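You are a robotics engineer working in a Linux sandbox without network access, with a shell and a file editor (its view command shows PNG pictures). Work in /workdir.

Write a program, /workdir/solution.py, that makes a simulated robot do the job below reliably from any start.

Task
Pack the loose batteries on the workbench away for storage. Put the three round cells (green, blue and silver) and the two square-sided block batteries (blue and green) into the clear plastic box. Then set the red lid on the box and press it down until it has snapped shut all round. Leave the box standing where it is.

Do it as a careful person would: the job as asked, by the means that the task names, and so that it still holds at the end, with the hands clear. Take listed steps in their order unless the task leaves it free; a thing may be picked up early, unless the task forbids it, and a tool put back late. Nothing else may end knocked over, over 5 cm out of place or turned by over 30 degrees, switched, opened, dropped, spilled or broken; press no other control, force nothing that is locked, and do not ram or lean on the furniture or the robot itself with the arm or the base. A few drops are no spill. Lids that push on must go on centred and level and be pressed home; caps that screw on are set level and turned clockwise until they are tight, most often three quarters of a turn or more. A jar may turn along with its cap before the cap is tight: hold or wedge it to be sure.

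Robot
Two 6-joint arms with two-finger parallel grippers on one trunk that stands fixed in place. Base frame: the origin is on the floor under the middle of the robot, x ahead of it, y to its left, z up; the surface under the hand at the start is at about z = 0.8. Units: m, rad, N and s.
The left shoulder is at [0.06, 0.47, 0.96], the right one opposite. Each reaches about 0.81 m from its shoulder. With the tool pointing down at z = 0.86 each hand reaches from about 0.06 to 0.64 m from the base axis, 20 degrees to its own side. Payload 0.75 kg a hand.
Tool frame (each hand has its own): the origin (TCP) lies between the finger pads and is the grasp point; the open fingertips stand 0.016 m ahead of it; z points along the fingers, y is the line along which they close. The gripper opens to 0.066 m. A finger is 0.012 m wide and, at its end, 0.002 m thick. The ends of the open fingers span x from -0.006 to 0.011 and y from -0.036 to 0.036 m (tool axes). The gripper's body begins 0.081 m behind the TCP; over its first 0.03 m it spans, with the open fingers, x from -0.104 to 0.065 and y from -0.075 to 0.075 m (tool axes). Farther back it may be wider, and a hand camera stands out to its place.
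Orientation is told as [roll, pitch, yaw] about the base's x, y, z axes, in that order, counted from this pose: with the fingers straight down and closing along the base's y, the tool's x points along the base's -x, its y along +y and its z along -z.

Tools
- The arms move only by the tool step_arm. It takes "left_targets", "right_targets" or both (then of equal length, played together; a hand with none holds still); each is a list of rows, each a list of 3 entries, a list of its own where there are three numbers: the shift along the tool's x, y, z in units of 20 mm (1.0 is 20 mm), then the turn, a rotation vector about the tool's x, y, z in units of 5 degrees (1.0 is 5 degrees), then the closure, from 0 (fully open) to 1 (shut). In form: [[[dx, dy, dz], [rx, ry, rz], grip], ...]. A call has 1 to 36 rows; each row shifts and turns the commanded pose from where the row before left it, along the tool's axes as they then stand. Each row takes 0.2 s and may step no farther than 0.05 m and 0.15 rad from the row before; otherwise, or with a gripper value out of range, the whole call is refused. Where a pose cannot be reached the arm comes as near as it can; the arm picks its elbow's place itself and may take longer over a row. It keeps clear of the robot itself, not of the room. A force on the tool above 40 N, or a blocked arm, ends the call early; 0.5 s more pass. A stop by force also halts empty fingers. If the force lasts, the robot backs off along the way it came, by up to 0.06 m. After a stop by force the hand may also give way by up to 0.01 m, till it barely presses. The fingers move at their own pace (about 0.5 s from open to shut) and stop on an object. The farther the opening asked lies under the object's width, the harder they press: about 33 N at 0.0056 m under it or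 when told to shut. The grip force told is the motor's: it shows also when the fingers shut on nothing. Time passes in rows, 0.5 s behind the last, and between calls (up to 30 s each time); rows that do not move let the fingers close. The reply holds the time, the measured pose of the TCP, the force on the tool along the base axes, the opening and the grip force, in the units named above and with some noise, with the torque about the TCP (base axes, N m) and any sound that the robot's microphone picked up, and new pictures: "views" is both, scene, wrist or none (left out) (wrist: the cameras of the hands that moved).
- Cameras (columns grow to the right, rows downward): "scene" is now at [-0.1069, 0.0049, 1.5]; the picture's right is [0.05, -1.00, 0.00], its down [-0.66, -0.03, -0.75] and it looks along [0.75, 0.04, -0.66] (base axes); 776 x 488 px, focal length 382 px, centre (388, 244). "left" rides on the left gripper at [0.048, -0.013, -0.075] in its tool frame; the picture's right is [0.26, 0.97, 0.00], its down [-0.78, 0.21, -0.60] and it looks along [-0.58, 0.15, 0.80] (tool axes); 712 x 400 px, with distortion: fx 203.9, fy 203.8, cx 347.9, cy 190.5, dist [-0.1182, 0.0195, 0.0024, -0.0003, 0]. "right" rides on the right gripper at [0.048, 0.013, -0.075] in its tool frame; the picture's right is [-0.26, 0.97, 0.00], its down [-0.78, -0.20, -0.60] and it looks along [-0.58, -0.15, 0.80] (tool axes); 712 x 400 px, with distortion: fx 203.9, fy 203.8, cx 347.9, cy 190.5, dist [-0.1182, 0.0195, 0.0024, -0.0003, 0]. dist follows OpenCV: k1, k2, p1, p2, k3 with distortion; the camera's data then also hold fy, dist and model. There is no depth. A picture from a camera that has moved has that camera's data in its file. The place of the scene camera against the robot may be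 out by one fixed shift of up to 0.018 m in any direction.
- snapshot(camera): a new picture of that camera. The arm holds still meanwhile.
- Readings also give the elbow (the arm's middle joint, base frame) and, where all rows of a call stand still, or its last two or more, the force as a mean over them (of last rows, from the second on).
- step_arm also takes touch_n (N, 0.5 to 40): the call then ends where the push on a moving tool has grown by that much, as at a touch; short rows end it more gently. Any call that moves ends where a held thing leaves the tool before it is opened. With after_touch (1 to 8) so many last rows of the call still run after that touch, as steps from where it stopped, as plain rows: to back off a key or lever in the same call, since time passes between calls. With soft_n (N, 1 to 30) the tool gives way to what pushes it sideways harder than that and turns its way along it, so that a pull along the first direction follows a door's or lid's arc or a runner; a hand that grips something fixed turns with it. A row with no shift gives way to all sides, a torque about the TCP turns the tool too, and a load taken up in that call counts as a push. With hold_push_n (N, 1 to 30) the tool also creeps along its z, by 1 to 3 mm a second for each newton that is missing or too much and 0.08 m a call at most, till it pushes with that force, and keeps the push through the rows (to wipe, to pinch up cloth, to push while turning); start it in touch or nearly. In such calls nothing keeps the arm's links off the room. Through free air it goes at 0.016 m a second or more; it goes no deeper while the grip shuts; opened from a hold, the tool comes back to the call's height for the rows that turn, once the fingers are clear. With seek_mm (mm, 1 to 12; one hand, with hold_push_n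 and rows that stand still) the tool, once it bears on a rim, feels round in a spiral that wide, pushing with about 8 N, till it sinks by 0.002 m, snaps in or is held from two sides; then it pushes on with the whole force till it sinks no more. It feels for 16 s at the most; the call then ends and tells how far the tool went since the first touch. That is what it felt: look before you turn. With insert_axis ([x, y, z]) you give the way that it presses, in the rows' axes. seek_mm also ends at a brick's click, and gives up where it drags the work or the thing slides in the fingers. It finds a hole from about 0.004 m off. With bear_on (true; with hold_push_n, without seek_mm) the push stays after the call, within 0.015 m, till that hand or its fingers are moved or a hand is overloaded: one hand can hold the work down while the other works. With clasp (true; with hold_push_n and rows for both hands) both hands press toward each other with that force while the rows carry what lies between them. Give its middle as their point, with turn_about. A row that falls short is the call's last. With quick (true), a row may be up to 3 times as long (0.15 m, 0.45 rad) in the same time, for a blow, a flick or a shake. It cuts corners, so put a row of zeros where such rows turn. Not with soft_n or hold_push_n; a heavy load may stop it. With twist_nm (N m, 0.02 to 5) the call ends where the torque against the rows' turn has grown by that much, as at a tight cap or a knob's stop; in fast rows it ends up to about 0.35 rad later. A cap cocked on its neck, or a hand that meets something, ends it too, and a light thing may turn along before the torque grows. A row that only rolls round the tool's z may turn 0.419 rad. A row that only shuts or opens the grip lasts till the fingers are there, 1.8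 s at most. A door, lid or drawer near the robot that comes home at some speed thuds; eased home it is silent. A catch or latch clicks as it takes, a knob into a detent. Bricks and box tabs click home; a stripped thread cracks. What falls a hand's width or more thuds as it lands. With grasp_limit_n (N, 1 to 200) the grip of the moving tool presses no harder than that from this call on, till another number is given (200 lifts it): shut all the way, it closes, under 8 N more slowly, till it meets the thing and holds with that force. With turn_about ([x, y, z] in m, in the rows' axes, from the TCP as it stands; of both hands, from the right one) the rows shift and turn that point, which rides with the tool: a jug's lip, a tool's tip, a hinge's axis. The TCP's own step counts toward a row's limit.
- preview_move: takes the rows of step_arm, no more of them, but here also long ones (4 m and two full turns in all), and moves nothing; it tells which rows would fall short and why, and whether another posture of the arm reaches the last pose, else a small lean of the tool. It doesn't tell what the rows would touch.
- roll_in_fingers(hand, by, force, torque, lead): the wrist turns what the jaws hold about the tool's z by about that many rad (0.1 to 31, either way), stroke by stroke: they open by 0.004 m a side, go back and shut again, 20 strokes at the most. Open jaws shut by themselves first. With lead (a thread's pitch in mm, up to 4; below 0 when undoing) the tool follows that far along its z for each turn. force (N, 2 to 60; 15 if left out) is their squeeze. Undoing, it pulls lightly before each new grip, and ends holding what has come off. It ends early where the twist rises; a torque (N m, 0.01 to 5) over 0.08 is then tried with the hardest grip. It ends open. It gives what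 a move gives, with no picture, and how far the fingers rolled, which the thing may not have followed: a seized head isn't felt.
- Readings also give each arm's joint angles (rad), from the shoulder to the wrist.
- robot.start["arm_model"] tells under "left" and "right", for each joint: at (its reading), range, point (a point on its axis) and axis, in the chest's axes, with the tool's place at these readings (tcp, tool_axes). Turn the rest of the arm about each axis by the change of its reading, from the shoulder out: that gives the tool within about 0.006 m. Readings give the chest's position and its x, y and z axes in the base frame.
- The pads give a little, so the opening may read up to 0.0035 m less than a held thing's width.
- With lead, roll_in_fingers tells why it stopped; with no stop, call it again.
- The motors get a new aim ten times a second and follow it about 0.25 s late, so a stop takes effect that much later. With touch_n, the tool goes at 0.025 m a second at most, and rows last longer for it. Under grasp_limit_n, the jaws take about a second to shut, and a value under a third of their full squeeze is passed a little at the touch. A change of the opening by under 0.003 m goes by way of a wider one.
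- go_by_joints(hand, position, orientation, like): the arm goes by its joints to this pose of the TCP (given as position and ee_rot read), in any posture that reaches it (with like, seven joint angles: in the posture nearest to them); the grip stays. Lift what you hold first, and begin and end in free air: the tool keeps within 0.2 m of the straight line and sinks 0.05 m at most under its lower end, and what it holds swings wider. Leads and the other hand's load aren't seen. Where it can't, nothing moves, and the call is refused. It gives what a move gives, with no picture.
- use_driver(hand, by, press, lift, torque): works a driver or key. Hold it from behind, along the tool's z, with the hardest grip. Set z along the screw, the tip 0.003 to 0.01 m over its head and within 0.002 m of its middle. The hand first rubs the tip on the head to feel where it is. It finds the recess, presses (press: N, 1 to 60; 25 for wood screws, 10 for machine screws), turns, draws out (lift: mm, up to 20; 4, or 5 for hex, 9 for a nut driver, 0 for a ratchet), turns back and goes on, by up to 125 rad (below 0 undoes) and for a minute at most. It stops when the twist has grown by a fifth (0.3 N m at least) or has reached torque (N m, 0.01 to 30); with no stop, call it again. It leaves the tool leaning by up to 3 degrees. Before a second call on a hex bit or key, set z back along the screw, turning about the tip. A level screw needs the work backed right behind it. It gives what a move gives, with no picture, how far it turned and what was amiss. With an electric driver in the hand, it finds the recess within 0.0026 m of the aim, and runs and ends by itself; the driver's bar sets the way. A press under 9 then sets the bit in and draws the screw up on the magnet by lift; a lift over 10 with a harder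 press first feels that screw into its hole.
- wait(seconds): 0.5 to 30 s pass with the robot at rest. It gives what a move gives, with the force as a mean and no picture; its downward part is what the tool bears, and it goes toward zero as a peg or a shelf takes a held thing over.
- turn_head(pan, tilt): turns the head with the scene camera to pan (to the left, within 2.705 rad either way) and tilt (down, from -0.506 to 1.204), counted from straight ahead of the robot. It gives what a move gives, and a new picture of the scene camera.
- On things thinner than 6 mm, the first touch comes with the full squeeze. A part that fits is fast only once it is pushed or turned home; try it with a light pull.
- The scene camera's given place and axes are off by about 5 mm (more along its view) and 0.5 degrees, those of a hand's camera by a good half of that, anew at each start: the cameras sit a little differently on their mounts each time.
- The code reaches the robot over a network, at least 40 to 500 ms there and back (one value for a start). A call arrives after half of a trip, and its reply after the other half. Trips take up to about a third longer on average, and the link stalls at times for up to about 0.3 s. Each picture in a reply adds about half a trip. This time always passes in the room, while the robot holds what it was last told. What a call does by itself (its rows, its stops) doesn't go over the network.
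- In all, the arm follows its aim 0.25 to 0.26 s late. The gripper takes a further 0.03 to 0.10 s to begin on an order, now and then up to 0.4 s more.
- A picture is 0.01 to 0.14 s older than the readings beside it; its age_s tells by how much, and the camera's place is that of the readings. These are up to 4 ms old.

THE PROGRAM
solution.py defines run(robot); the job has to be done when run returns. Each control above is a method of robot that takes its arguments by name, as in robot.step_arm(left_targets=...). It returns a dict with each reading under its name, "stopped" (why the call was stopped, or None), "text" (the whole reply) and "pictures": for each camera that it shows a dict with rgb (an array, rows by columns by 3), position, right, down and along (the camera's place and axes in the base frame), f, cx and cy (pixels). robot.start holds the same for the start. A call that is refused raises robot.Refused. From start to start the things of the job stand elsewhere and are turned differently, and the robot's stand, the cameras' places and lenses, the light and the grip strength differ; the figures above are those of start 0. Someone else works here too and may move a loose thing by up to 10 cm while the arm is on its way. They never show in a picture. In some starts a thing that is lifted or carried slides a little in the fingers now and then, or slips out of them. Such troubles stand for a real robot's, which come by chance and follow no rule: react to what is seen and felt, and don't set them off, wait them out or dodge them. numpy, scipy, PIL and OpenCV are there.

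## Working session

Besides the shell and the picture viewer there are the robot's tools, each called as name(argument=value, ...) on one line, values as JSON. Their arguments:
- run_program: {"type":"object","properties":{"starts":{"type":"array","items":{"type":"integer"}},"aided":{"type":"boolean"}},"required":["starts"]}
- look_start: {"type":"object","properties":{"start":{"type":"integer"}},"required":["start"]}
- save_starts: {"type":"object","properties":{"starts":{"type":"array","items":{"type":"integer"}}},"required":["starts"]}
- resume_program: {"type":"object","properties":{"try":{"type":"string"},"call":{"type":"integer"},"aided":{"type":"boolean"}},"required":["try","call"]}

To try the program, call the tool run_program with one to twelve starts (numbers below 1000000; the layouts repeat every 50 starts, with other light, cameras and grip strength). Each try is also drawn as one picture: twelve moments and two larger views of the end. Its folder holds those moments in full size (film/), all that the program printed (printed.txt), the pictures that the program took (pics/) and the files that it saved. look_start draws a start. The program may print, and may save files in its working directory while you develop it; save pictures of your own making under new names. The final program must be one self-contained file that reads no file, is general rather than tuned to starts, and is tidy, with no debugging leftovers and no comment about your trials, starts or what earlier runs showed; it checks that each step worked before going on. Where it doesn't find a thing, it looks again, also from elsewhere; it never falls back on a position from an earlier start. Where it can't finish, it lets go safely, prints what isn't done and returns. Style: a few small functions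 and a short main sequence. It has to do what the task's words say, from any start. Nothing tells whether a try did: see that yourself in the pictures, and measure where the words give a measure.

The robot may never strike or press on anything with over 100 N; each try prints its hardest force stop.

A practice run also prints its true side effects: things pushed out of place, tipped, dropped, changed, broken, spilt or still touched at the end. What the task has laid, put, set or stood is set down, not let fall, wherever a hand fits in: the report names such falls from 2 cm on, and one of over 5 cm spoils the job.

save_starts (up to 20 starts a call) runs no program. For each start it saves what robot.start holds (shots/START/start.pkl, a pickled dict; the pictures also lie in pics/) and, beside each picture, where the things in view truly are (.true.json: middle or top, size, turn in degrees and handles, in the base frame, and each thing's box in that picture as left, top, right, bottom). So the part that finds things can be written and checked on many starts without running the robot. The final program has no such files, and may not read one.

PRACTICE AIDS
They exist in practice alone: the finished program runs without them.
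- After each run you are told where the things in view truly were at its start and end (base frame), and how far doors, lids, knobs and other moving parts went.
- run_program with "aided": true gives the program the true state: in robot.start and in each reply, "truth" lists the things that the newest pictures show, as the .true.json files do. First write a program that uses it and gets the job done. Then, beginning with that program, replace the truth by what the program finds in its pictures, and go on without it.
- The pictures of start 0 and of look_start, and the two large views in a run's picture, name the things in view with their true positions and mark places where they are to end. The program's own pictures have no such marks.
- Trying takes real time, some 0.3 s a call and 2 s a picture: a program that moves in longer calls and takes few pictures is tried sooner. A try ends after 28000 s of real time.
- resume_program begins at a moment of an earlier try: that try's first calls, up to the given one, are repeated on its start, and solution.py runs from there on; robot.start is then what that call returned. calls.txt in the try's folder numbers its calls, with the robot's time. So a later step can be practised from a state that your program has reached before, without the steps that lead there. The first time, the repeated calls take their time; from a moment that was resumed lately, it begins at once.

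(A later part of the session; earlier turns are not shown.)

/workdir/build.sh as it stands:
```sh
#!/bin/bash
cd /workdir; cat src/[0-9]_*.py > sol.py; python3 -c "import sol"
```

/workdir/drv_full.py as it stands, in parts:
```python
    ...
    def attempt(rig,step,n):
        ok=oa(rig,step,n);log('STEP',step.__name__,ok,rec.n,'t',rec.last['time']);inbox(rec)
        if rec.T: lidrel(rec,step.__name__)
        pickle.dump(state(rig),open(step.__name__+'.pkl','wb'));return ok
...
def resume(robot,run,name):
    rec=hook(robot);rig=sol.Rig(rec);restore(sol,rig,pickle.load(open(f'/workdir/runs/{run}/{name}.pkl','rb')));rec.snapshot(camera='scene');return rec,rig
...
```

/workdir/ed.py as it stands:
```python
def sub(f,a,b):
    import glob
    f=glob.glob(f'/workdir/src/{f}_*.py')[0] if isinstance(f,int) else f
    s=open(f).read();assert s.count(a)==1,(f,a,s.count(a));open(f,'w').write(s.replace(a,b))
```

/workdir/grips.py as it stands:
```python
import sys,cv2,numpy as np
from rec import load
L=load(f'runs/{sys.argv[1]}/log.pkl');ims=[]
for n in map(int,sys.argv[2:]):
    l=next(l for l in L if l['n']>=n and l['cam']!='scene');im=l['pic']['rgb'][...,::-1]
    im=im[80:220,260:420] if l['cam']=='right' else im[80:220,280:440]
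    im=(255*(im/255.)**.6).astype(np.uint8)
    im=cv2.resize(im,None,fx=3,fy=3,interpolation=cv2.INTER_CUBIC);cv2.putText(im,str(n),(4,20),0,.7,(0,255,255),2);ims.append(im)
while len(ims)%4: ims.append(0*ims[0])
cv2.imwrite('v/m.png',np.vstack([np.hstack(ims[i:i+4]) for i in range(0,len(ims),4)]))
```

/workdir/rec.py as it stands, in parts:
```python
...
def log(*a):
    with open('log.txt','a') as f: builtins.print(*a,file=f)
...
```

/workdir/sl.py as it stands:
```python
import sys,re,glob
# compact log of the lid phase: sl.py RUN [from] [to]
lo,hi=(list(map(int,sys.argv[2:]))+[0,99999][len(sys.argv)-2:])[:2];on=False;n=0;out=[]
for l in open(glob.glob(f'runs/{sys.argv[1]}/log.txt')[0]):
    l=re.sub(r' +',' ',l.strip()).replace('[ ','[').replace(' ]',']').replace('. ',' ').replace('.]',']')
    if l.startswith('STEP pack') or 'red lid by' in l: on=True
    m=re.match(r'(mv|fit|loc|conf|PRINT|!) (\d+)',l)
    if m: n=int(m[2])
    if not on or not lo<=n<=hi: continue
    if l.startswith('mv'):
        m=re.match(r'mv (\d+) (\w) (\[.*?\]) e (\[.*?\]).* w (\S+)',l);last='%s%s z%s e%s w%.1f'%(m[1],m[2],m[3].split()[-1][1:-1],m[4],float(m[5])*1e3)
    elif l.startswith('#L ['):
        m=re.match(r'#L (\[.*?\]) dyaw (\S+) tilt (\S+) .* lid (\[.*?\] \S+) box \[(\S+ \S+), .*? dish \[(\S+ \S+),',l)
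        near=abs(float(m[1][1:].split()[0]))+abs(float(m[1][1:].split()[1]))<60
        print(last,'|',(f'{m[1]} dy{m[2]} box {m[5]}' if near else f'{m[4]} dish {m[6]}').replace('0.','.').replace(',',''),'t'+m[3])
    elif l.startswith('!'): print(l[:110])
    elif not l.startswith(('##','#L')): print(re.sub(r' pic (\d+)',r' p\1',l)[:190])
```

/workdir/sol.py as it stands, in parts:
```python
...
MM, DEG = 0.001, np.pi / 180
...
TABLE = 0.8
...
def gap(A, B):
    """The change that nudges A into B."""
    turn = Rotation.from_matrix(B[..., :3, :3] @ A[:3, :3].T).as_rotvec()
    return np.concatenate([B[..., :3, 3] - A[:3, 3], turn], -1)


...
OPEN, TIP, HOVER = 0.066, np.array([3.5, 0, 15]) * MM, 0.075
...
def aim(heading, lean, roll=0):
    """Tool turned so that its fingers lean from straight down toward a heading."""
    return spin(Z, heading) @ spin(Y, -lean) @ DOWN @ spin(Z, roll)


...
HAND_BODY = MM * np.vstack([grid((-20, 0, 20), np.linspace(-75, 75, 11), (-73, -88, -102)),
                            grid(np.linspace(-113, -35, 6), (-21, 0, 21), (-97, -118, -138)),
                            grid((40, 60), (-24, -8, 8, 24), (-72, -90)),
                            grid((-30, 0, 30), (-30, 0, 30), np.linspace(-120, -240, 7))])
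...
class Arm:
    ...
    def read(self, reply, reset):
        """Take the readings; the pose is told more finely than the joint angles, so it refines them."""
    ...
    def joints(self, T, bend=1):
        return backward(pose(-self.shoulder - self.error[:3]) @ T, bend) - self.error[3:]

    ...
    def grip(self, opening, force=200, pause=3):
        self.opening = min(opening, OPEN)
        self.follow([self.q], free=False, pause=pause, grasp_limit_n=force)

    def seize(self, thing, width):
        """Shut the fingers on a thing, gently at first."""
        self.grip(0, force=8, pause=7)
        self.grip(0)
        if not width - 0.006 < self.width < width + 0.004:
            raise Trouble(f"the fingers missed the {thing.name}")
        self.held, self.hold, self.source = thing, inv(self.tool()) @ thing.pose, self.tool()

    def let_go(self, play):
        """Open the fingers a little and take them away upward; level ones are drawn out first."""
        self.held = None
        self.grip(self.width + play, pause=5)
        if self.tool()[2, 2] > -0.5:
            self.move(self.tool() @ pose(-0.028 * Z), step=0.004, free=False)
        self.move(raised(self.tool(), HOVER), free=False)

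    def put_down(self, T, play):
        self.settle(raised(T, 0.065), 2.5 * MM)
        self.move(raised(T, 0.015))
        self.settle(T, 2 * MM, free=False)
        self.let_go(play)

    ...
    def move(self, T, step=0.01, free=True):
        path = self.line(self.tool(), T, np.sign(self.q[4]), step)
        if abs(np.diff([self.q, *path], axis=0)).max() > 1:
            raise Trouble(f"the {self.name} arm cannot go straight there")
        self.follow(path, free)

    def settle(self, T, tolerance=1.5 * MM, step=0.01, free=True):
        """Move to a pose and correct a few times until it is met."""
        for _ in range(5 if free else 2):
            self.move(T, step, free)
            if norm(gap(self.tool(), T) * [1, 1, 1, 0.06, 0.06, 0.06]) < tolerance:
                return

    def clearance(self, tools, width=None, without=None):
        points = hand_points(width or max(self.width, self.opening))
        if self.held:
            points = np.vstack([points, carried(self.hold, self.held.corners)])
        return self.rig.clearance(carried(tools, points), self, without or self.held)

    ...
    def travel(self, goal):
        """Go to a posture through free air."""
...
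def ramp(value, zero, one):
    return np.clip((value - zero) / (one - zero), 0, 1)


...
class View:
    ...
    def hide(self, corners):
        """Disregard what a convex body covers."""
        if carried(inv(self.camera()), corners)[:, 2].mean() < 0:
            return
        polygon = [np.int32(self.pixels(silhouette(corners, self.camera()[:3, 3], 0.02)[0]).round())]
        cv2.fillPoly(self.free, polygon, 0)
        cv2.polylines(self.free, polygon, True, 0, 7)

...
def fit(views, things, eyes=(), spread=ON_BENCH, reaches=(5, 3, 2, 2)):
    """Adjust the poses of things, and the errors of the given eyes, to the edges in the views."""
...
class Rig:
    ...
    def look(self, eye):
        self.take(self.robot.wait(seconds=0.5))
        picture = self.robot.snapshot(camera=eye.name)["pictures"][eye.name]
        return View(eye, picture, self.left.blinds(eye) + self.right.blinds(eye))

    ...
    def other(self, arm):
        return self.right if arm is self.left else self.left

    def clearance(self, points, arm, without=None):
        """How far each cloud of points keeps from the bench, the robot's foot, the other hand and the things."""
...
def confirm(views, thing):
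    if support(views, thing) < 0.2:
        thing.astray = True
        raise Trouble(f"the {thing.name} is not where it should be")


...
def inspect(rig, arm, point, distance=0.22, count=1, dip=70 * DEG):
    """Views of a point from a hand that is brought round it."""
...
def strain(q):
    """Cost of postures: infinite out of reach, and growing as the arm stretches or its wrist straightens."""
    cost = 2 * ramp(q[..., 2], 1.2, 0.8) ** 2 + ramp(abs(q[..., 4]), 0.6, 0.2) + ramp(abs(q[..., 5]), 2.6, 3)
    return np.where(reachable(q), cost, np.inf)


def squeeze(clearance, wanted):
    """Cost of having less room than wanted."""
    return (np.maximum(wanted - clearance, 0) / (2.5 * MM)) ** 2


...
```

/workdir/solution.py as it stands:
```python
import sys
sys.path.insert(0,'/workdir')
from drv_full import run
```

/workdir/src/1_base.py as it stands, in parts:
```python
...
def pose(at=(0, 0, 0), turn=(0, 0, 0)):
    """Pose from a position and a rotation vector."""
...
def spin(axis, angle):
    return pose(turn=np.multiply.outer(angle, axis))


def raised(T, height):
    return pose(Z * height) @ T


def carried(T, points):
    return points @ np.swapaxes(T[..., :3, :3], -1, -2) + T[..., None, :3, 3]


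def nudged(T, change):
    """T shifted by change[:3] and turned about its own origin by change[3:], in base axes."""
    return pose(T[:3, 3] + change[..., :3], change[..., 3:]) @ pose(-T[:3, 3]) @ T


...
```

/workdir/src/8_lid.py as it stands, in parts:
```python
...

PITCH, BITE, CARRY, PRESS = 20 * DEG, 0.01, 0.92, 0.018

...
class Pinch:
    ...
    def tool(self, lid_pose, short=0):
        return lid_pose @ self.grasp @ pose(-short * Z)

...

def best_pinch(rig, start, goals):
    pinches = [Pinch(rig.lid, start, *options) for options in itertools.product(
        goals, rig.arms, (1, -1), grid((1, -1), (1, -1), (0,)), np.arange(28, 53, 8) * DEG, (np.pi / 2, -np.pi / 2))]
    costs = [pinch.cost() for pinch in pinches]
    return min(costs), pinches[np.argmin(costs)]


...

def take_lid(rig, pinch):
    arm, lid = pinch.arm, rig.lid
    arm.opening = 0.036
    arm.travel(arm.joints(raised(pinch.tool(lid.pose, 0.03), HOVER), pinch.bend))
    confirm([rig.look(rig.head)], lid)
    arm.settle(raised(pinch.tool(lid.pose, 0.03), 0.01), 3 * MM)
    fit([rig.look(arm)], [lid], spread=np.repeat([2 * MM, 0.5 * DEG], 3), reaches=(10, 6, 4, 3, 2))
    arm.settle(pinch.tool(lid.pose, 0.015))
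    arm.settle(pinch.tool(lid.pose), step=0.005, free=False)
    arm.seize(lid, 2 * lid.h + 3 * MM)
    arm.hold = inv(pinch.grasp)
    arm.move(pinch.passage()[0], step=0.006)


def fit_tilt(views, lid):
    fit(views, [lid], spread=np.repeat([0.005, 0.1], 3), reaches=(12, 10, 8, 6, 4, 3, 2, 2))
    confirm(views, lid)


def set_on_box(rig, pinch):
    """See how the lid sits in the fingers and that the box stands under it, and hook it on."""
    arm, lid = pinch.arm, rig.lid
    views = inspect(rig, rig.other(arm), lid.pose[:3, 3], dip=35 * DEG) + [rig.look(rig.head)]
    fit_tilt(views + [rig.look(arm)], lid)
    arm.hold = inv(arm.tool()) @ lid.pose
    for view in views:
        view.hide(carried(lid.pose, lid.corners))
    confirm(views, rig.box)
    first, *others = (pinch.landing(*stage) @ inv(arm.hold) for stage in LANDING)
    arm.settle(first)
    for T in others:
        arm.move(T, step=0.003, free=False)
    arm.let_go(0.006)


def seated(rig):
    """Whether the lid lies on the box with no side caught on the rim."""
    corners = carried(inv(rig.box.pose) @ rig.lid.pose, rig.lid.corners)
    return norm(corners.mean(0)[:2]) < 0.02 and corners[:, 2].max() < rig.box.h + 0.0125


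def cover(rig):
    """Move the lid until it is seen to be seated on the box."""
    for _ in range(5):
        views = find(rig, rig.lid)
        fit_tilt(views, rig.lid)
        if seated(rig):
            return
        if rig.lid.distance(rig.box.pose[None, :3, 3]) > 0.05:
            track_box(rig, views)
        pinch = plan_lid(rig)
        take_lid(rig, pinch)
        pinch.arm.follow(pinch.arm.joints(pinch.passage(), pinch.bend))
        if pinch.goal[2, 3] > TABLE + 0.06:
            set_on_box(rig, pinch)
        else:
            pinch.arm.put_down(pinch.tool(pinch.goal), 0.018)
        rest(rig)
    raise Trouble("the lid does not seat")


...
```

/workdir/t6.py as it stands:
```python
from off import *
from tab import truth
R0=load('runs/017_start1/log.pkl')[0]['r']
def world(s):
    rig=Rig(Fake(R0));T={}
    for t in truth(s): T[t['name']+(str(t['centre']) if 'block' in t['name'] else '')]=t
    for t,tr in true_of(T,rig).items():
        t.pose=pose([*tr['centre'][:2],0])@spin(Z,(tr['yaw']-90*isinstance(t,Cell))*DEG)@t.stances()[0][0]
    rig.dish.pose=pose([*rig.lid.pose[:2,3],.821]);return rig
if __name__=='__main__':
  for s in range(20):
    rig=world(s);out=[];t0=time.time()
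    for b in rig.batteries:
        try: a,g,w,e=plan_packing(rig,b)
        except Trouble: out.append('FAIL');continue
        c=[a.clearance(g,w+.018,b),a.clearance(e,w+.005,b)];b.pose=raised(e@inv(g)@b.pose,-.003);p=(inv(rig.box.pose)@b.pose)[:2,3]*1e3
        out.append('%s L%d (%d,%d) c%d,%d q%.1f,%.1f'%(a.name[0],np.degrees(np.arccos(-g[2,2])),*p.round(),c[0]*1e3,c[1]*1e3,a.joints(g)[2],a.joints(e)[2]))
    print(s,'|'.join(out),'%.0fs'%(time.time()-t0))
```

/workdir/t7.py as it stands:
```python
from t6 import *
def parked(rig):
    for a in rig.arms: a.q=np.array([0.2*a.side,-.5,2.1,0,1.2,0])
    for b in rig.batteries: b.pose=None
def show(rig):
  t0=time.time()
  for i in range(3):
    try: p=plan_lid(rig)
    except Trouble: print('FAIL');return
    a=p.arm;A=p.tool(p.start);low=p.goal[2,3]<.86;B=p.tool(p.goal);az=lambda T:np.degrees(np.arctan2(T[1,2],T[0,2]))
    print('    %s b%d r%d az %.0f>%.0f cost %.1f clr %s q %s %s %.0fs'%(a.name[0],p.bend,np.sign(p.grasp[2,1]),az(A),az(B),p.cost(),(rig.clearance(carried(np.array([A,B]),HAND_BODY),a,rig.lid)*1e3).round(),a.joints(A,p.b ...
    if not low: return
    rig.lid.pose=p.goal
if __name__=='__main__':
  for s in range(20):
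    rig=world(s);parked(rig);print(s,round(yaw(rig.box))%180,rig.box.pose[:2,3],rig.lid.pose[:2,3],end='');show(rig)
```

```bash
cd /workdir && cp -r src src_bak1 && python3 - <<'E'
from ed import sub
s=open('src/8_lid.py').read()
a=s.index('PITCH, BITE');b=s.index('def best_pinch')
s=s[:a]+'''BITE, CARRY, PRESS = 0.0105, 0.92, 0.018

# The lid fits the rim within a millimetre, so it is hooked over the far end and then over the far side of the box.
LANDING = ((4, 4, 22, 3.5, 0), (4, 4, 14, 4, 0), (-2, 4, 14, 4, 0), (-3.5, 4, 10, 1.5, 6), (-4, -3.5, 10, 1.5, 6))


class Pinch:
    """A way to move the lid by a corner, one finger on top and one under its skirt; it is too wide to grasp across.

    To keep the hand off the bench the fingers come in pitched down. They hold firmly only once the corner
    has been raised, with the far end still resting, so that the lid lies flat between them.
    """

    def __init__(self, lid, start, goal, arm, bend, corner, angle, roll):
        self.start, self.goal, self.arm, self.bend, self.corner, self.roll = start, goal, arm, bend, corner, roll
        outward = corner * [np.cos(angle), np.sin(angle), 0]
        self.heading = np.arctan2(-outward[1], -outward[0])
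        self.edge = pose(corner * [lid.a - lid.r, lid.b - lid.r, 0] + lid.r * outward - lid.h * Z)
        self.far_end = pose(-corner * 0.06 * X - lid.h * Z)
        self.flat = self.grasp(5 * DEG)

    def grasp(self, pitch):
        width = (0.0145 + BITE * np.sin(pitch)) / np.cos(pitch)
        return (self.edge @ aim(self.heading, np.pi / 2 - pitch, self.roll)
                @ pose(np.sign(self.roll) * width / 2 * Y + BITE * Z - TIP))

    def entry(self, resting, short=0):
        """The tool as it comes to the lid where that rests."""
        low = ramp(resting[2, 3] - TABLE, 0.05, 0.016)
        return resting @ self.grasp((20 + 20 * low) * DEG) @ pose(-short * Z)

    def tipped(self, resting):
        """The lid with its corner raised from where it rests."""
        lift = 0.02 + max(0, TABLE + 0.05 - resting[2, 3])
        return resting @ self.far_end @ spin(Y, -self.corner[0] * lift / 0.138) @ inv(self.far_end)

    def landing(self, lengthwise, across, height, end_dip, side_dip):
        """The goal, shifted (mm) and dipped (degrees) away from the held corner, which is raised."""
        shift = Z * height - self.corner * [lengthwise, across, 0]
        dip = np.cross(self.corner * [end_dip, side_dip, 0], Z)
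        return self.goal @ self.edge @ pose(shift * MM, dip * DEG) @ inv(self.edge)

    def passage(self):
        """Tool poses that carry the lid from over its start to over its goal."""
        A, B = (pose([*T[:2, 3], CARRY - 0.01], Z * np.arctan2(T[1, 0], T[0, 0])) for T in (self.start, self.goal))
        return nudged(A, np.outer(np.linspace(0, 1, 16), gap(A, B))) @ inv(A) @ self.tipped(A) @ self.flat

    def onto_box(self):
        return self.goal[2, 3] > TABLE + 0.058

    def cost(self):
        arm, lid = self.arm, self.arm.rig.lid
        last = (self.landing(*LANDING[-1]) if self.onto_box() else self.tipped(self.goal)) @ self.flat
        tools = np.array([self.entry(self.start, 0.03), self.entry(self.start), self.tipped(self.start) @ self.flat,
                          *self.passage(), last, last @ pose(-0.03 * Z)])
        path = arm.joints(tools, self.bend)
        cost = strain(path).max() + (abs(np.diff(path, axis=0)).max() / 0.5) ** 4
        if cost == np.inf:
            return cost
        body = arm.rig.clearance(carried(tools, HAND_BODY), arm, lid).min()
        return cost + (self.bend < 0) + squeeze(body, 14 * MM) + squeeze(arm.clearance(tools[1], 0.018, lid), 3 * MM)


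'''+s[b:]
a=s.index('def take_lid');b=s.index('def seated')
s=s[:a]+'''def take_lid(rig, pinch):
    arm, lid = pinch.arm, rig.lid
    arm.opening = 0.036
    arm.travel(arm.joints(raised(pinch.entry(lid.pose, 0.03), HOVER), pinch.bend))
    confirm([rig.look(rig.head)], lid)
    arm.settle(raised(pinch.entry(lid.pose, 0.03), 0.01), 3 * MM)
    fit([rig.look(arm)], [lid], spread=np.repeat([2 * MM, 0.5 * DEG], 3), reaches=(10, 6, 4, 3, 2))
    arm.settle(pinch.entry(lid.pose, 0.015))
    arm.settle(pinch.entry(lid.pose), step=0.005, free=False)
    arm.grip(0, force=3, pause=7)
    arm.move(pinch.tipped(lid.pose) @ pinch.flat, step=0.004, free=False)
    lid.pose = arm.tool() @ inv(pinch.flat)
    arm.seize(lid, 2 * lid.h)
    arm.move(pinch.passage()[0], step=0.006)


def fit_tilt(views, lid):
    fit(views, [lid], spread=np.repeat([0.005, 0.1], 3), reaches=(12, 10, 8, 6, 4, 3, 2, 2))
    confirm(views, lid)


def set_lid_down(rig, pinch):
    """See how the lid sits in the fingers, and lay it on the dish, or hook it on the box if that is still there."""
    arm, lid = pinch.arm, rig.lid
    views = inspect(rig, rig.other(arm), lid.pose[:3, 3], dip=35 * DEG) + [rig.look(rig.head)]
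    fit_tilt(views + [rig.look(arm)], lid)
    arm.hold = inv(arm.tool()) @ lid.pose
    if not pinch.onto_box():
        return arm.put_down(pinch.tipped(pinch.goal) @ inv(arm.hold), OPEN)
    for view in views:
        view.hide(carried(lid.pose, lid.corners))
    confirm(views, rig.box)
    first, *others = (pinch.landing(*stage) @ inv(arm.hold) for stage in LANDING)
    arm.settle(first)
    for T in others:
        arm.move(T, step=0.003, free=False)
    arm.let_go(0.026)


'''+s[b:]
open('src/8_lid.py','w').write(s)
sub(8,'''        if pinch.goal[2, 3] > TABLE + 0.06:
            set_on_box(rig, pinch)
        else:
            pinch.arm.put_down(pinch.tool(pinch.goal), 0.018)
''','''        set_lid_down(rig, pinch)
''')
sub('t7.py','A=p.tool(p.start);low=p.goal[2,3]<.86;B=p.tool(p.goal)','A=p.entry(p.start);low=not p.onto_box();B=(p.tipped(p.goal) if low else p.landing(*LANDING[-1]))@p.flat')
sub('t7.py','np.sign(p.grasp[2,1])','np.sign(p.roll)')
E
grep -n "seats =" src/8_lid.py; ./build.sh && time python3 t7.py
```

```text
76:    seats = box.pose @ pose(Z * (box.h + lid.h)) @ spin(Z, np.array([0, np.pi]))
0 9 [ 0.38 -0.02] [ 0.41 -0.24]    r b1 r1 az 118>89 cost 0.3 clr [13. 18.] q [ 1.5  1.   1.7 -0.9] [ 2.1  1.4  1.4 -1. ] 2s
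    r b-1 r1 az 104>53 cost 2.8 clr [13. 22.] q [ 1.9 -2.  -1.5  2.1] [ 2.4  0.2 -1.1  1.5] 2s
1 54 [0.29 0.06] [ 0.31 -0.14]    r b1 r1 az 134>80 cost 1.9 clr [13. 14.] q [ 1.7  1.   1.6 -1. ] [ 2.7  2.1  1.4 -1.4] 2s
    l b1 r-1 az -117>-99 cost 0.5 clr [13. 20.] q [ 1.2 -1.4  1.1  0.5] [ 2.2 -1.7  1.3  1.1] 2s
2 112 [0.39 0.01] [ 0.41 -0.19]    r b1 r1 az 62>91 cost 0.3 clr [13. 18.] q [ 2.5  2.1  1.1 -1.4] [ 2.   1.4  1.4 -1.1] 2s
    l b1 r-1 az -32>-41 cost 2.1 clr [13. 20.] q [1.3 1.7 0.7 2.6] [2.4 2.7 1.1 1.6] 2s
3 4 [0.28 0.03] [ 0.31 -0.14]    r b1 r-1 az 118>149 cost 0.3 clr [13. 18.] q [2.  1.2 1.4 2.1] [1.3 1.  1.9 2.4] 2s
    r b1 r-1 az 76>140 cost 3.5 clr [13. 22.] q [2.6 2.1 1.1 1.7] [1.  1.3 1.7 2.7] 2s
4 154 [0.41 0.04] [ 0.41 -0.14]    r b1 r1 az 54>119 cost 5.2 clr [13. 10.] q [ 2.6  2.6  1.1 -1.5] [ 0.8  1.4  1.5 -0.3] 2s
5 98 [0.32 0.01] [ 0.36 -0.19]    r b1 r-1 az 62>71 cost 0.6 clr [13. 13.] q [2.7 2.2 1.2 1.6] [2.4 2.8 1.2 1.7] 0s
6 99 [0.37 0.01] [ 0.41 -0.19]    r b1 r1 az 54>64 cost 0.9 clr [13. 15.] q [ 2.6  2.4  1.1 -1.5] [ 2.3  2.8  1.1 -1.4] 0s
7 117 [ 0.33 -0.04] [ 0.36 -0.24]    r b1 r-1 az 118>144 cost 2.0 clr [13. 20.] q [1.8 0.9 1.6 2.1] [1.  1.2 1.9 2.5] 0s
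8 90 [ 0.39 -0.05] [ 0.41 -0.24]    r b1 r1 az 54>55 cost 0.9 clr [13. 20.] q [ 2.6  2.1  1.1 -1.4] [ 2.5  2.9  1.2 -1.5] 0s
9 91 [ 0.32 -0.05] [ 0.36 -0.24]    r b1 r1 az 62>64 cost 4.8 clr [13. 20.] q [ 2.7  1.9  1.2 -1.5] [ 2.6  2.9  1.3 -1.5] 0s
10 7 [ 0.34 -0.03] [ 0.36 -0.19]    r b1 r1 az 62>116 cost 0.5 clr [13. 18.] q [ 2.7  2.2  1.2 -1.5] [ 1.7  1.1  1.6 -1. ] 2s
    r b1 r-1 az 93>135 cost 5.7 clr [13. 23.] q [2.1 1.4 1.3 2.1] [0.9 1.3 1.8 2.7] 4s
11 90 [0.32 0.07] [ 0.31 -0.14]    r b1 r1 az 126>125 cost 0.8 clr [13. 21.] q [ 1.8  1.1  1.5 -1. ] [ 1.3  1.4  1.5 -0.7] 0s
12 90 [0.39 0.  ] [ 0.41 -0.19]    r b1 r-1 az 62>63 cost 1.2 clr [13. 12.] q [2.6 2.1 1.1 1.7] [2.3 2.8 1.1 1.7] 0s
13 109 [ 0.33 -0.04] [ 0.36 -0.24]    r b1 r-1 az 118>136 cost 0.4 clr [13. 20.] q [1.8 0.9 1.6 2.1] [1.2 1.2 1.8 2.4] 0s
14 171 [0.34 0.09] [ 0.36 -0.14]    r b1 r1 az 62>116 cost 0.4 clr [13. 18.] q [ 2.7  2.4  1.1 -1.5] [ 1.7  1.2  1.6 -1. ] 2s
    r b1 r1 az 93>119 cost 4.5 clr [13. 23.] q [ 2.1  1.5  1.2 -1. ] [ 0.9  1.5  1.4 -0.4] 2s
15 170 [0.34 0.1 ] [ 0.36 -0.14]    r b1 r1 az 62>116 cost 0.4 clr [13. 18.] q [ 2.7  2.4  1.1 -1.5] [ 1.7  1.2  1.6 -1. ] 2s
    r b1 r1 az 93>118 cost 4.2 clr [13. 23.] q [ 2.1  1.5  1.2 -1. ] [ 1.   1.5  1.3 -0.4] 2s
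16 5 [ 0.34 -0.04] [ 0.36 -0.19]    r b1 r1 az 62>116 cost 0.5 clr [13. 18.] q [ 2.7  2.2  1.2 -1.5] [ 1.7  1.1  1.6 -1. ] 2s
    r b1 r1 az 93>133 cost 4.9 clr [13. 23.] q [ 2.1  1.4  1.3 -1.1] [ 1.   1.3  1.7 -0.5] 2s
17 147 [ 0.39 -0.04] [ 0.41 -0.24]    r b1 r-1 az 46>125 cost 2.2 clr [13. 14.] q [2.7 2.4 1.2 1.6] [1.2 1.1 1.9 2.3] 2s
    l b-1 r1 az -46>-68 cost 3.1 clr [13. 21.] q [ 1.1 -1.3 -0.5  2.7] [ 2.2  0.4 -1.   1.5] 2s
18 178 [0.29 0.04] [ 0.31 -0.14]    r b1 r-1 az 118>149 cost 0.3 clr [13. 18.] q [2.  1.2 1.4 2.1] [1.3 1.  1.9 2.4] 2s
    r b1 r-1 az 76>134 cost 2.4 clr [13. 22.] q [2.6 2.1 1.1 1.7] [1.1 1.3 1.6 2.7] 2s
19 35 [ 0.39 -0.  ] [ 0.41 -0.19]    r b1 r1 az 118>62 cost 0.4 clr [13. 15.] q [ 1.5  1.   1.6 -0.8] [ 2.4  2.9  1.1 -1.6] 0s
real	0m26.593s
user	0m26.671s
sys	0m0.056s
```

```bash
cd /workdir && python3 - <<'E'
from ed import sub
sub(8,'LANDING = ((4, 4, 22, 3.5, 0), (4, 4, 14, 4, 0), (-2, 4, 14, 4, 0), (-3.5, 4, 10, 1.5, 6), (-4, -3.5, 10, 1.5, 6))','''LANDING = ((4, 4, 20, 3.5, 0), (4, 4, 13, 3.5, 0), (-2, 4, 13, 3.5, 0), (-3.5, 4, 4.5, 1, 5),
           (-4, -3.5, 4.5, 1, 5), (-4.5, -4.5, 4, 3.5, 1))''')
sub(8,'arm.let_go(0.026)','arm.let_go(0.012)')
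E
./build.sh
cat > res.py <<'E'
import sys,os,glob
sys.path.insert(0,'/workdir')
import drv_full,sol
SRC={'5':('022_start5','packed'),'3':('022_start3','packed'),'0':('022_start0','packed'),'1':('021_start1','packed'),'4':('021_start4','packed'),'6':('021_start6','packed'),'7':('021_start7','packed'),'8':('021_start8','packed'),'2':('035_start2','pack')}
def run(robot):
    s=os.getcwd().split('start')[-1].split('_')[0]
    rec,rig=drv_full.resume(robot,*SRC[s]);drv_full.log('STEP pack')
    sol.attempt(rig,sol.cover,2) and sol.attempt(rig,sol.press,1)
    sol.attempt(rig,sol.rest,1)
E
cp res.py solution.py; python3 -c "import solution"
```

```text
(no output)
```

resume_program(try="035_start2", call=192, aided=true)

```text
start 2: the program ran to its end; ended at 923 s after 264 calls; force stops 0; side effects: none; picture: runs/036_start2/film.png
truly, at the start (base frame, m): green rechargeable cell middle [0.5, 0.15, 0.807], turned 0.0 degrees; clear spares box middle [0.391, 0.015, 0.83], turned -68.0 degrees; blue rechargeable cell middle [0.44, 0.15, 0.807], turned 0.0 degrees; silver rechargeable cell middle [0.38, 0.15, 0.807], turned 0.0 degrees; block battery middle [0.503, 0.096, 0.824], turned -17.0 degrees; block battery middle [0.522, -0.025, 0.824], turned -8.0 degrees; lid middle [0.41, -0.19, 0.85], turned -90.0 degrees; steel parts dish middle [0.41, -0.19, 0.821], turned -90.0 degrees; red spare board middle [0.6, 0.145, 0.804], turned -79.0 degrees
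truly, at the end (base frame, m): clear spares box middle [0.39, 0.02, 0.83], turned -69.0 degrees; silver rechargeable cell middle [0.412, -0.029, 0.811], turned 121.0 degrees; purple spare board middle [0.595, -0.455, 0.804], turned -113.0 degrees; black spare board middle [0.595, 0.455, 0.804], turned -116.0 degrees; steel parts dish middle [0.409, -0.19, 0.821], turned -90.0 degrees; pliers middle [0.681, -0.521, 0.807], turned 2.0 degrees; marker pen middle [0.66, 0.38, 0.809], turned -20.0 degrees
truly, parts that move: parts scale tare button slides from 0 (shut) to 2 (open) mm: -0 at the start, -0 to -0 on the way, -0 at the end; heat dial turns from -125 (shut) to 125 (open) degrees: -125 at the start, -125 to -125 on the way, -125 at the end; soldering station switch turns from -10 (shut) to 10 (open) degrees: -10 at the start, -10 to -10 on the way, -10 at the end
cover: the clear box is not where it should be
```

```bash
cd /workdir && python3 sl.py 036_start2 | cut -c1-200
```

```text
STEP pack
loc 23 p5 red lid True 0.52 [0.4081 -0.1904 0.8499] yaw 90.1 tilt 0.0 ERR [-1.9 -0.4 -0.1] 0.1 tt 0 ['87/240', '68/241', '54/223', '135/251', '34/66'] 4.4s
fit 23 p5 red lid by [0.5 0.6 -1.4] [-0.1 -0.1 0] [0.4086 -0.1897 0.8485] yaw 90.1 tilt 0.1 ERR [-1.4 0.3 -1.5] 0.1 tt 0 ['126/240', '125/239', '100/223', '97/250', '32/66']
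conf 23 red lid 0.47 ['126/240', '125/239', '100/223', '97/250', '32/66']
loc 23 p5 clear box True 0.24 [0.3913 0.0162 0.8298] yaw 109.7 tilt 0.0 ERR [-0.7 -0.8 -0.2] -0.3 tt 0 ['115/325', '125/232', '0/0', '0/0', '168/344'] 4.2s
conf 26 red lid 0.44 ['31/66']
fit 32 p7 red lid by [-0.7 -2.1 -1.1] [-0.5 -1.1 -0.4] [0.4079 -0.1919 0.8475] yaw 89.7 tilt 1.4 ERR [-2.1 -1.9 -2.5] -0.3 tt 0 ['111/221']
33r z.8572 e[-2.1 1.8 1] w36.1 | [.41 -.19 .85] -9.0 dish .41 -.19 t0
35r z.8559 e[-1.3 1.3 -0.3] w36.1 | [.41 -.19 .85] -9.0 dish .41 -.19 t0
37r z.8562 e[-1.1 1.1 0] w36.1 | [.41 -.19 .85] -9.0 dish .41 -.19 t0
39r z.8564 e[-0.8 1.1 0.2] w36.1 | [.41 -.19 .85] -9.0 dish .41 -.19 t0
41r z.8511 e[0.1 0.8 0.4] w36.1 | [.41 -.19 .85] -9.0 dish .41 -.19 t0
43r z.8529 e[0.8 1.2 1.8] w19.0 | [.406 -.187 .851] -86.0 dish .41 -.19 t0
45r z.8721 e[0.4 1.3 0.5] w17.5 | [.399 -.185 .86] -81.0 dish .41 -.19 t8
47r z.873 e[-0.1 0.2 0.9] w16.7 | [.399 -.185 .86] -81.0 dish .41 -.19 t9
49r z.8731 e[0.2 0.1 0.2] w16.0 | [.399 -.185 .86] -81.0 dish .41 -.19 t9
51r z.9313 e[0.5 -0.3 0.1] w16.0 | [.4 -.186 .917] -8.0 dish .41 -.19 t10
53r z.9313 e[0.8 0 0.1] w16.0 | [.401 -.191 .917] -51.0 dish .41 -.19 t10
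fit 61 p21 red lid by [-9.1 -4 -4] [-2.9 1.1 9.1] [0.4011 -0.1923 0.9151] yaw 129.3 tilt 10.2 ERR [-0.9 -1.3 -2.9] 0.3 tt 10 ['80/201', '36/54', '96/160']
conf 61 red lid 0.50 ['80/201', '36/54', '96/160']
62r z.9374 e[0.4 -0.3 0] w16.0 | [.409 -.187 .926] -6.0 dish .41 -.19 t9
64r z.8902 e[-0.1 1.6 2.9] w16.0 | [.408 -.185 .878] -6.0 dish .41 -.19 t8
66r z.8727 e[0.2 1.5 0.3] w16.0 | [.408 -.186 .86] -59.0 dish .41 -.19 t9
68r z.8754 e[1.4 0.7 2.7] w64.6 | [.409 -.189 .855] -58.0 dish .41 -.191 t2
loc 92 p30 red lid True 0.56 [0.4069 -0.1876 0.8499] yaw 120.7 tilt 0.0 ERR [-1.1 -0.6 -0.1] -1.3 tt 0 ['90/268', '86/268', '39/214', '112/252', '27/64'] 4.5s
fit 92 p30 red lid by [0 -0.4 -2] [0.5 -1.2 1.3] [0.4069 -0.188 0.8479] yaw 122.0 tilt 1.3 ERR [-1.1 -1 -2.1] -0.0 tt 0 ['118/267', '114/267', '86/214', '92/251', '25/64']
conf 92 red lid 0.41 ['118/267', '114/267', '86/214', '92/251', '25/64']
loc 92 p30 clear box True 0.33 [0.3919 0.0166 0.8298] yaw 110.2 tilt 0.0 ERR [-0.1 -0.4 -0.2] 0.2 tt 0 ['106/156', '98/154', '0/0', '0/0', '173/344'] 3.7s
conf 97 red lid 0.44 ['19/38']
fit 102 p32 red lid by [0.4 0.7 0.2] [-0.2 0.9 -0.5] [0.4074 -0.1873 0.8481] yaw 121.5 tilt 0.4 ERR [-0.6 -0.3 -1.9] -0.5 tt 0 ['118/217']
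103l z.8568 e[-3.4 -1.4 0.5] w36.1 | [.408 -.187 .85] -58.0 dish .409 -.19 t0
105l z.8554 e[-2.4 -1 -0.9] w36.1 | [.408 -.187 .85] -58.0 dish .409 -.19 t0
107l z.8566 e[-0.8 -0.9 0.3] w36.1 | [.408 -.187 .85] -58.0 dish .409 -.19 t0
109l z.8505 e[-0.3 -0.4 -0.4] w36.1 | [.408 -.187 .85] -58.0 dish .409 -.19 t0
111l z.8527 e[0.6 -0.7 2.1] w19.4 | [.407 -.188 .851] -6.0 dish .409 -.19 t0
113l z.8684 e[0.5 0.6 -2.9] w17.5 | [.405 -.192 .859] -63.0 dish .409 -.19 t7
115l z.8691 e[0.2 -0.2 0.7] w16.7 | [.405 -.192 .859] -63.0 dish .409 -.19 t8
117l z.87 e[-0 -0.3 0.9] w16.3 | [.405 -.193 .86] -63.0 dish .409 -.19 t8
119l z.9317 e[0.6 -0.7 0.5] w16.0 | [.404 -.192 .914] -63.0 dish .409 -.19 t12
121l z.9356 e[-0.6 -3.9 4.4] w15.6 | [7.1 -6.8 80] dy-5.0 box .392 .017 t16
fit 129 p45 red lid by [-1.6 -5.2 -12.1] [4.8 6.9 -4.5] [0.3902 0.0076 0.9089] yaw 104.5 tilt 15.7 ERR [2.2 -2.4 -0.1] -0.5 tt 16 ['163/202', '34/55', '45/174']
conf 129 red lid 0.56 ['163/202', '34/55', '45/174']
conf 129 clear box 0.13 ['19/136', '15/120']
PRINT 129 cover: the clear box is not where it should be
131l z.967 e[-0.8 -0.1 2.1] w15.6 | [4.3 -5.8 111] dy-5.0 box .392 .017 t16
133l z.9432 e[0.9 0.9 -1.8] w15.6 | [.408 -.19 .917] -64.0 dish .409 -.19 t18
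135l z.935 e[0.6 -0.2 -0] w15.6 | [.407 -.192 .91] -64.0 dish .409 -.19 t18
137l z.8873 e[0.5 -1.1 2.4] w15.6 | [.408 -.194 .868] -63.0 dish .409 -.19 t13
139l z.8716 e[0.9 -0.9 1.6] w16.0 | [.41 -.195 .859] -63.0 dish .409 -.19 t9
141l z.8716 e[0.9 -0.8 1.6] w16.0 | [.41 -.195 .859] -63.0 dish .409 -.19 t9
143l z.8719 e[-0.1 0 0.3] w30.8 | [.41 -.194 .856] -63.0 dish .409 -.19 t6
loc 161 p55 red lid True 0.54 [0.4066 -0.1937 0.8499] yaw 117.5 tilt 0.0 ERR [-2.4 -0.7 -0.1] 0.5 tt 0 ['46/218', '145/250', '29/65'] 2.4s
fit 161 p55 red lid by [-0.2 0.5 -0.5] [-0.8 -0.7 -0.4] [0.4065 -0.1932 0.8494] yaw 117.1 tilt 1.0 ERR [-2.5 -0.2 -0.6] 0.1 tt 0 ['68/219', '153/251', '29/65']
conf 161 red lid 0.46 ['68/219', '153/251', '29/65']
loc 161 p55 clear box True 0.39 [0.3929 0.0159 0.8298] yaw 110.5 tilt 0.0 ERR [0.9 -1.1 -0.2] 0.5 tt 0 ['0/0', '0/0', '159/344'] 2.3s
conf 165 red lid 0.45 ['20/39']
fit 168 p57 red lid by [1.5 0.5 -1.2] [0.9 0.5 0.2] [0.4079 -0.1927 0.8482] yaw 117.3 tilt 0.3 ERR [-1.1 0.3 -1.8] 0.3 tt 0 ['74/186']
169l z.8546 e[-2.4 -0.7 -1.7] w35.7 | [.409 -.193 .85] -63.0 dish .409 -.19 t0
171l z.8562 e[-1 -0.8 -0.1] w35.7 | [.409 -.193 .85] -63.0 dish .409 -.19 t0
173l z.8513 e[-0.6 -0.9 0.4] w35.7 | [.409 -.193 .85] -63.0 dish .409 -.19 t0
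175l z.8532 e[0.3 -0.5 1.9] w19.8 | [.409 -.193 .85] -62.0 dish .409 -.19 t0
177l z.8697 e[0.9 0.6 -0.9] w17.1 | [.41 -.194 .858] -64.0 dish .409 -.19 t9
179l z.8702 e[0.1 0.1 0.5] w16.3 | [.41 -.194 .859] -64.0 dish .409 -.19 t9
181l z.8706 e[0.2 -0.1 0.4] w16.0 | [.41 -.194 .859] -64.0 dish .409 -.19 t9
183l z.9305 e[0.2 -0.8 -0.3] w16.0 | [.408 -.195 .919] -64.0 dish .409 -.19 t8
185l z.9318 e[-1.3 -2.4 1] w16.0 | [5.3 -3 89] dy-1.0 box .392 .017 t8
fit 193 p69 red lid by [0.3 -3 1.5] [-0.4 -0.3 -2] [0.3919 0.0094 0.9203] yaw 108.0 tilt 7.6 ERR [0.9 -3.6 2.3] -1.0 tt 8 ['152/201', '34/56', '38/166']
conf 193 red lid 0.52 ['152/201', '34/56', '38/166']
conf 193 clear box 0.22 ['38/170', '30/137']
194l z.8919 e[-0.9 -0.6 3.9] w16.0 | [3.2 3.1 55] dy1.0 box .392 .017 t4
196l z.8895 e[-0.5 -0.2 1.5] w16.0 | [3.6 4 51] dy1.0 box .392 .017 t5
198l z.888 e[0.1 -0.7 0.1] w16.0 | [3.6 4 51] dy1.0 box .392 .017 t4
200l z.8816 e[-0 -0.1 0.6] w16.0 | [3.6 4 45] dy1.0 box .392 .017 t4
202l z.8844 e[0.2 -0.9 3.5] w16.0 | [.5 4.1 47] dy.0 box .391 .019 t4
204l z.8742 e[0.5 -1.3 1.3] w16.0 | [-.4 4.5 38] dy.0 box .391 .019 t6
206l z.8747 e[1.7 -0.1 1.8] w16.0 | [.4 .9 38] dy.0 box .389 .021 t6
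208l z.8731 e[1.4 0.5 1] w16.0 | [0 0 35] dy.0 box .388 .021 t4
210l z.8784 e[0.7 -1 5.3] w27.4 | [0 0 35] dy.0 box .388 .021 t5
loc 233 p83 red lid True 0.73 [0.3873 0.0213 0.8609] yaw 111.0 tilt 0.0 ERR [-0.7 0.3 -0.1] -0.0 tt 0 ['130/253', '179/251', '15/254', '72/213', '67/71'] 4.1s
fit 233 p83 red lid by [0.3 -0.3 -0.1] [1.5 -1.8 0.5] [0.3876 0.021 0.8608] yaw 111.4 tilt 2.3 ERR [-0.4 0 -0.2] 0.4 tt 0 ['135/254', '131/251', '54/255', '129/212', '60/71']
conf 233 red lid 0.49 ['135/254', '131/251', '54/255', '129/212', '60/71']
STEP cover True 233 t 831.6
! 236 step_arm None ['heard: snap']
loc 264 p88 red lid True 0.74 [0.3903 0.0198 0.8609] yaw 111.3 tilt 0.0 ERR [0.3 -0.2 1.9] 0.3 tt 0 ['102/257', '193/264', '180/246', '126/217', '60/70'] 4.4s
fit 264 p88 red lid by [-0 0 -0.4] [0.3 -0.5 0.1] [0.3903 0.0198 0.8605] yaw 111.4 tilt 0.6 ERR [0.3 -0.2 1.5] 0.4 tt 0 ['104/256', '218/264', '149/246', '138/217', '60/70']
conf 264 red lid 0.63 ['104/256', '218/264', '149/246', '138/217', '60/70']
STEP press True 264 t 922.3
STEP rest True 264 t 922.3
```

View /workdir/runs/036_start2/film.png

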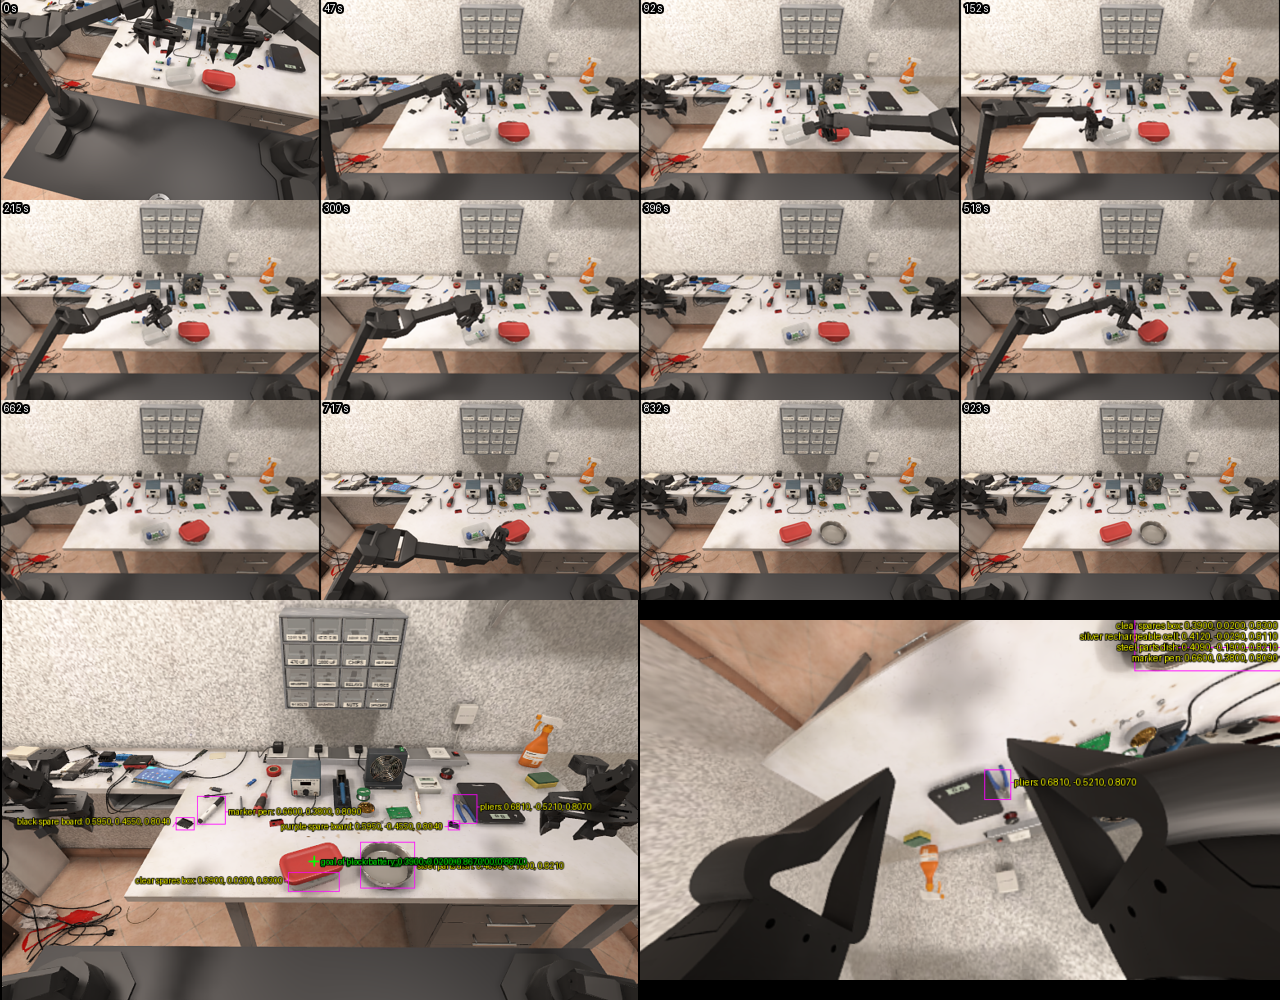

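```bash
cd /workdir && python3 grips.py 036_start2 41 43 45 51 109 111 117 121 173 175 181 185
```

```text
(no output)
```

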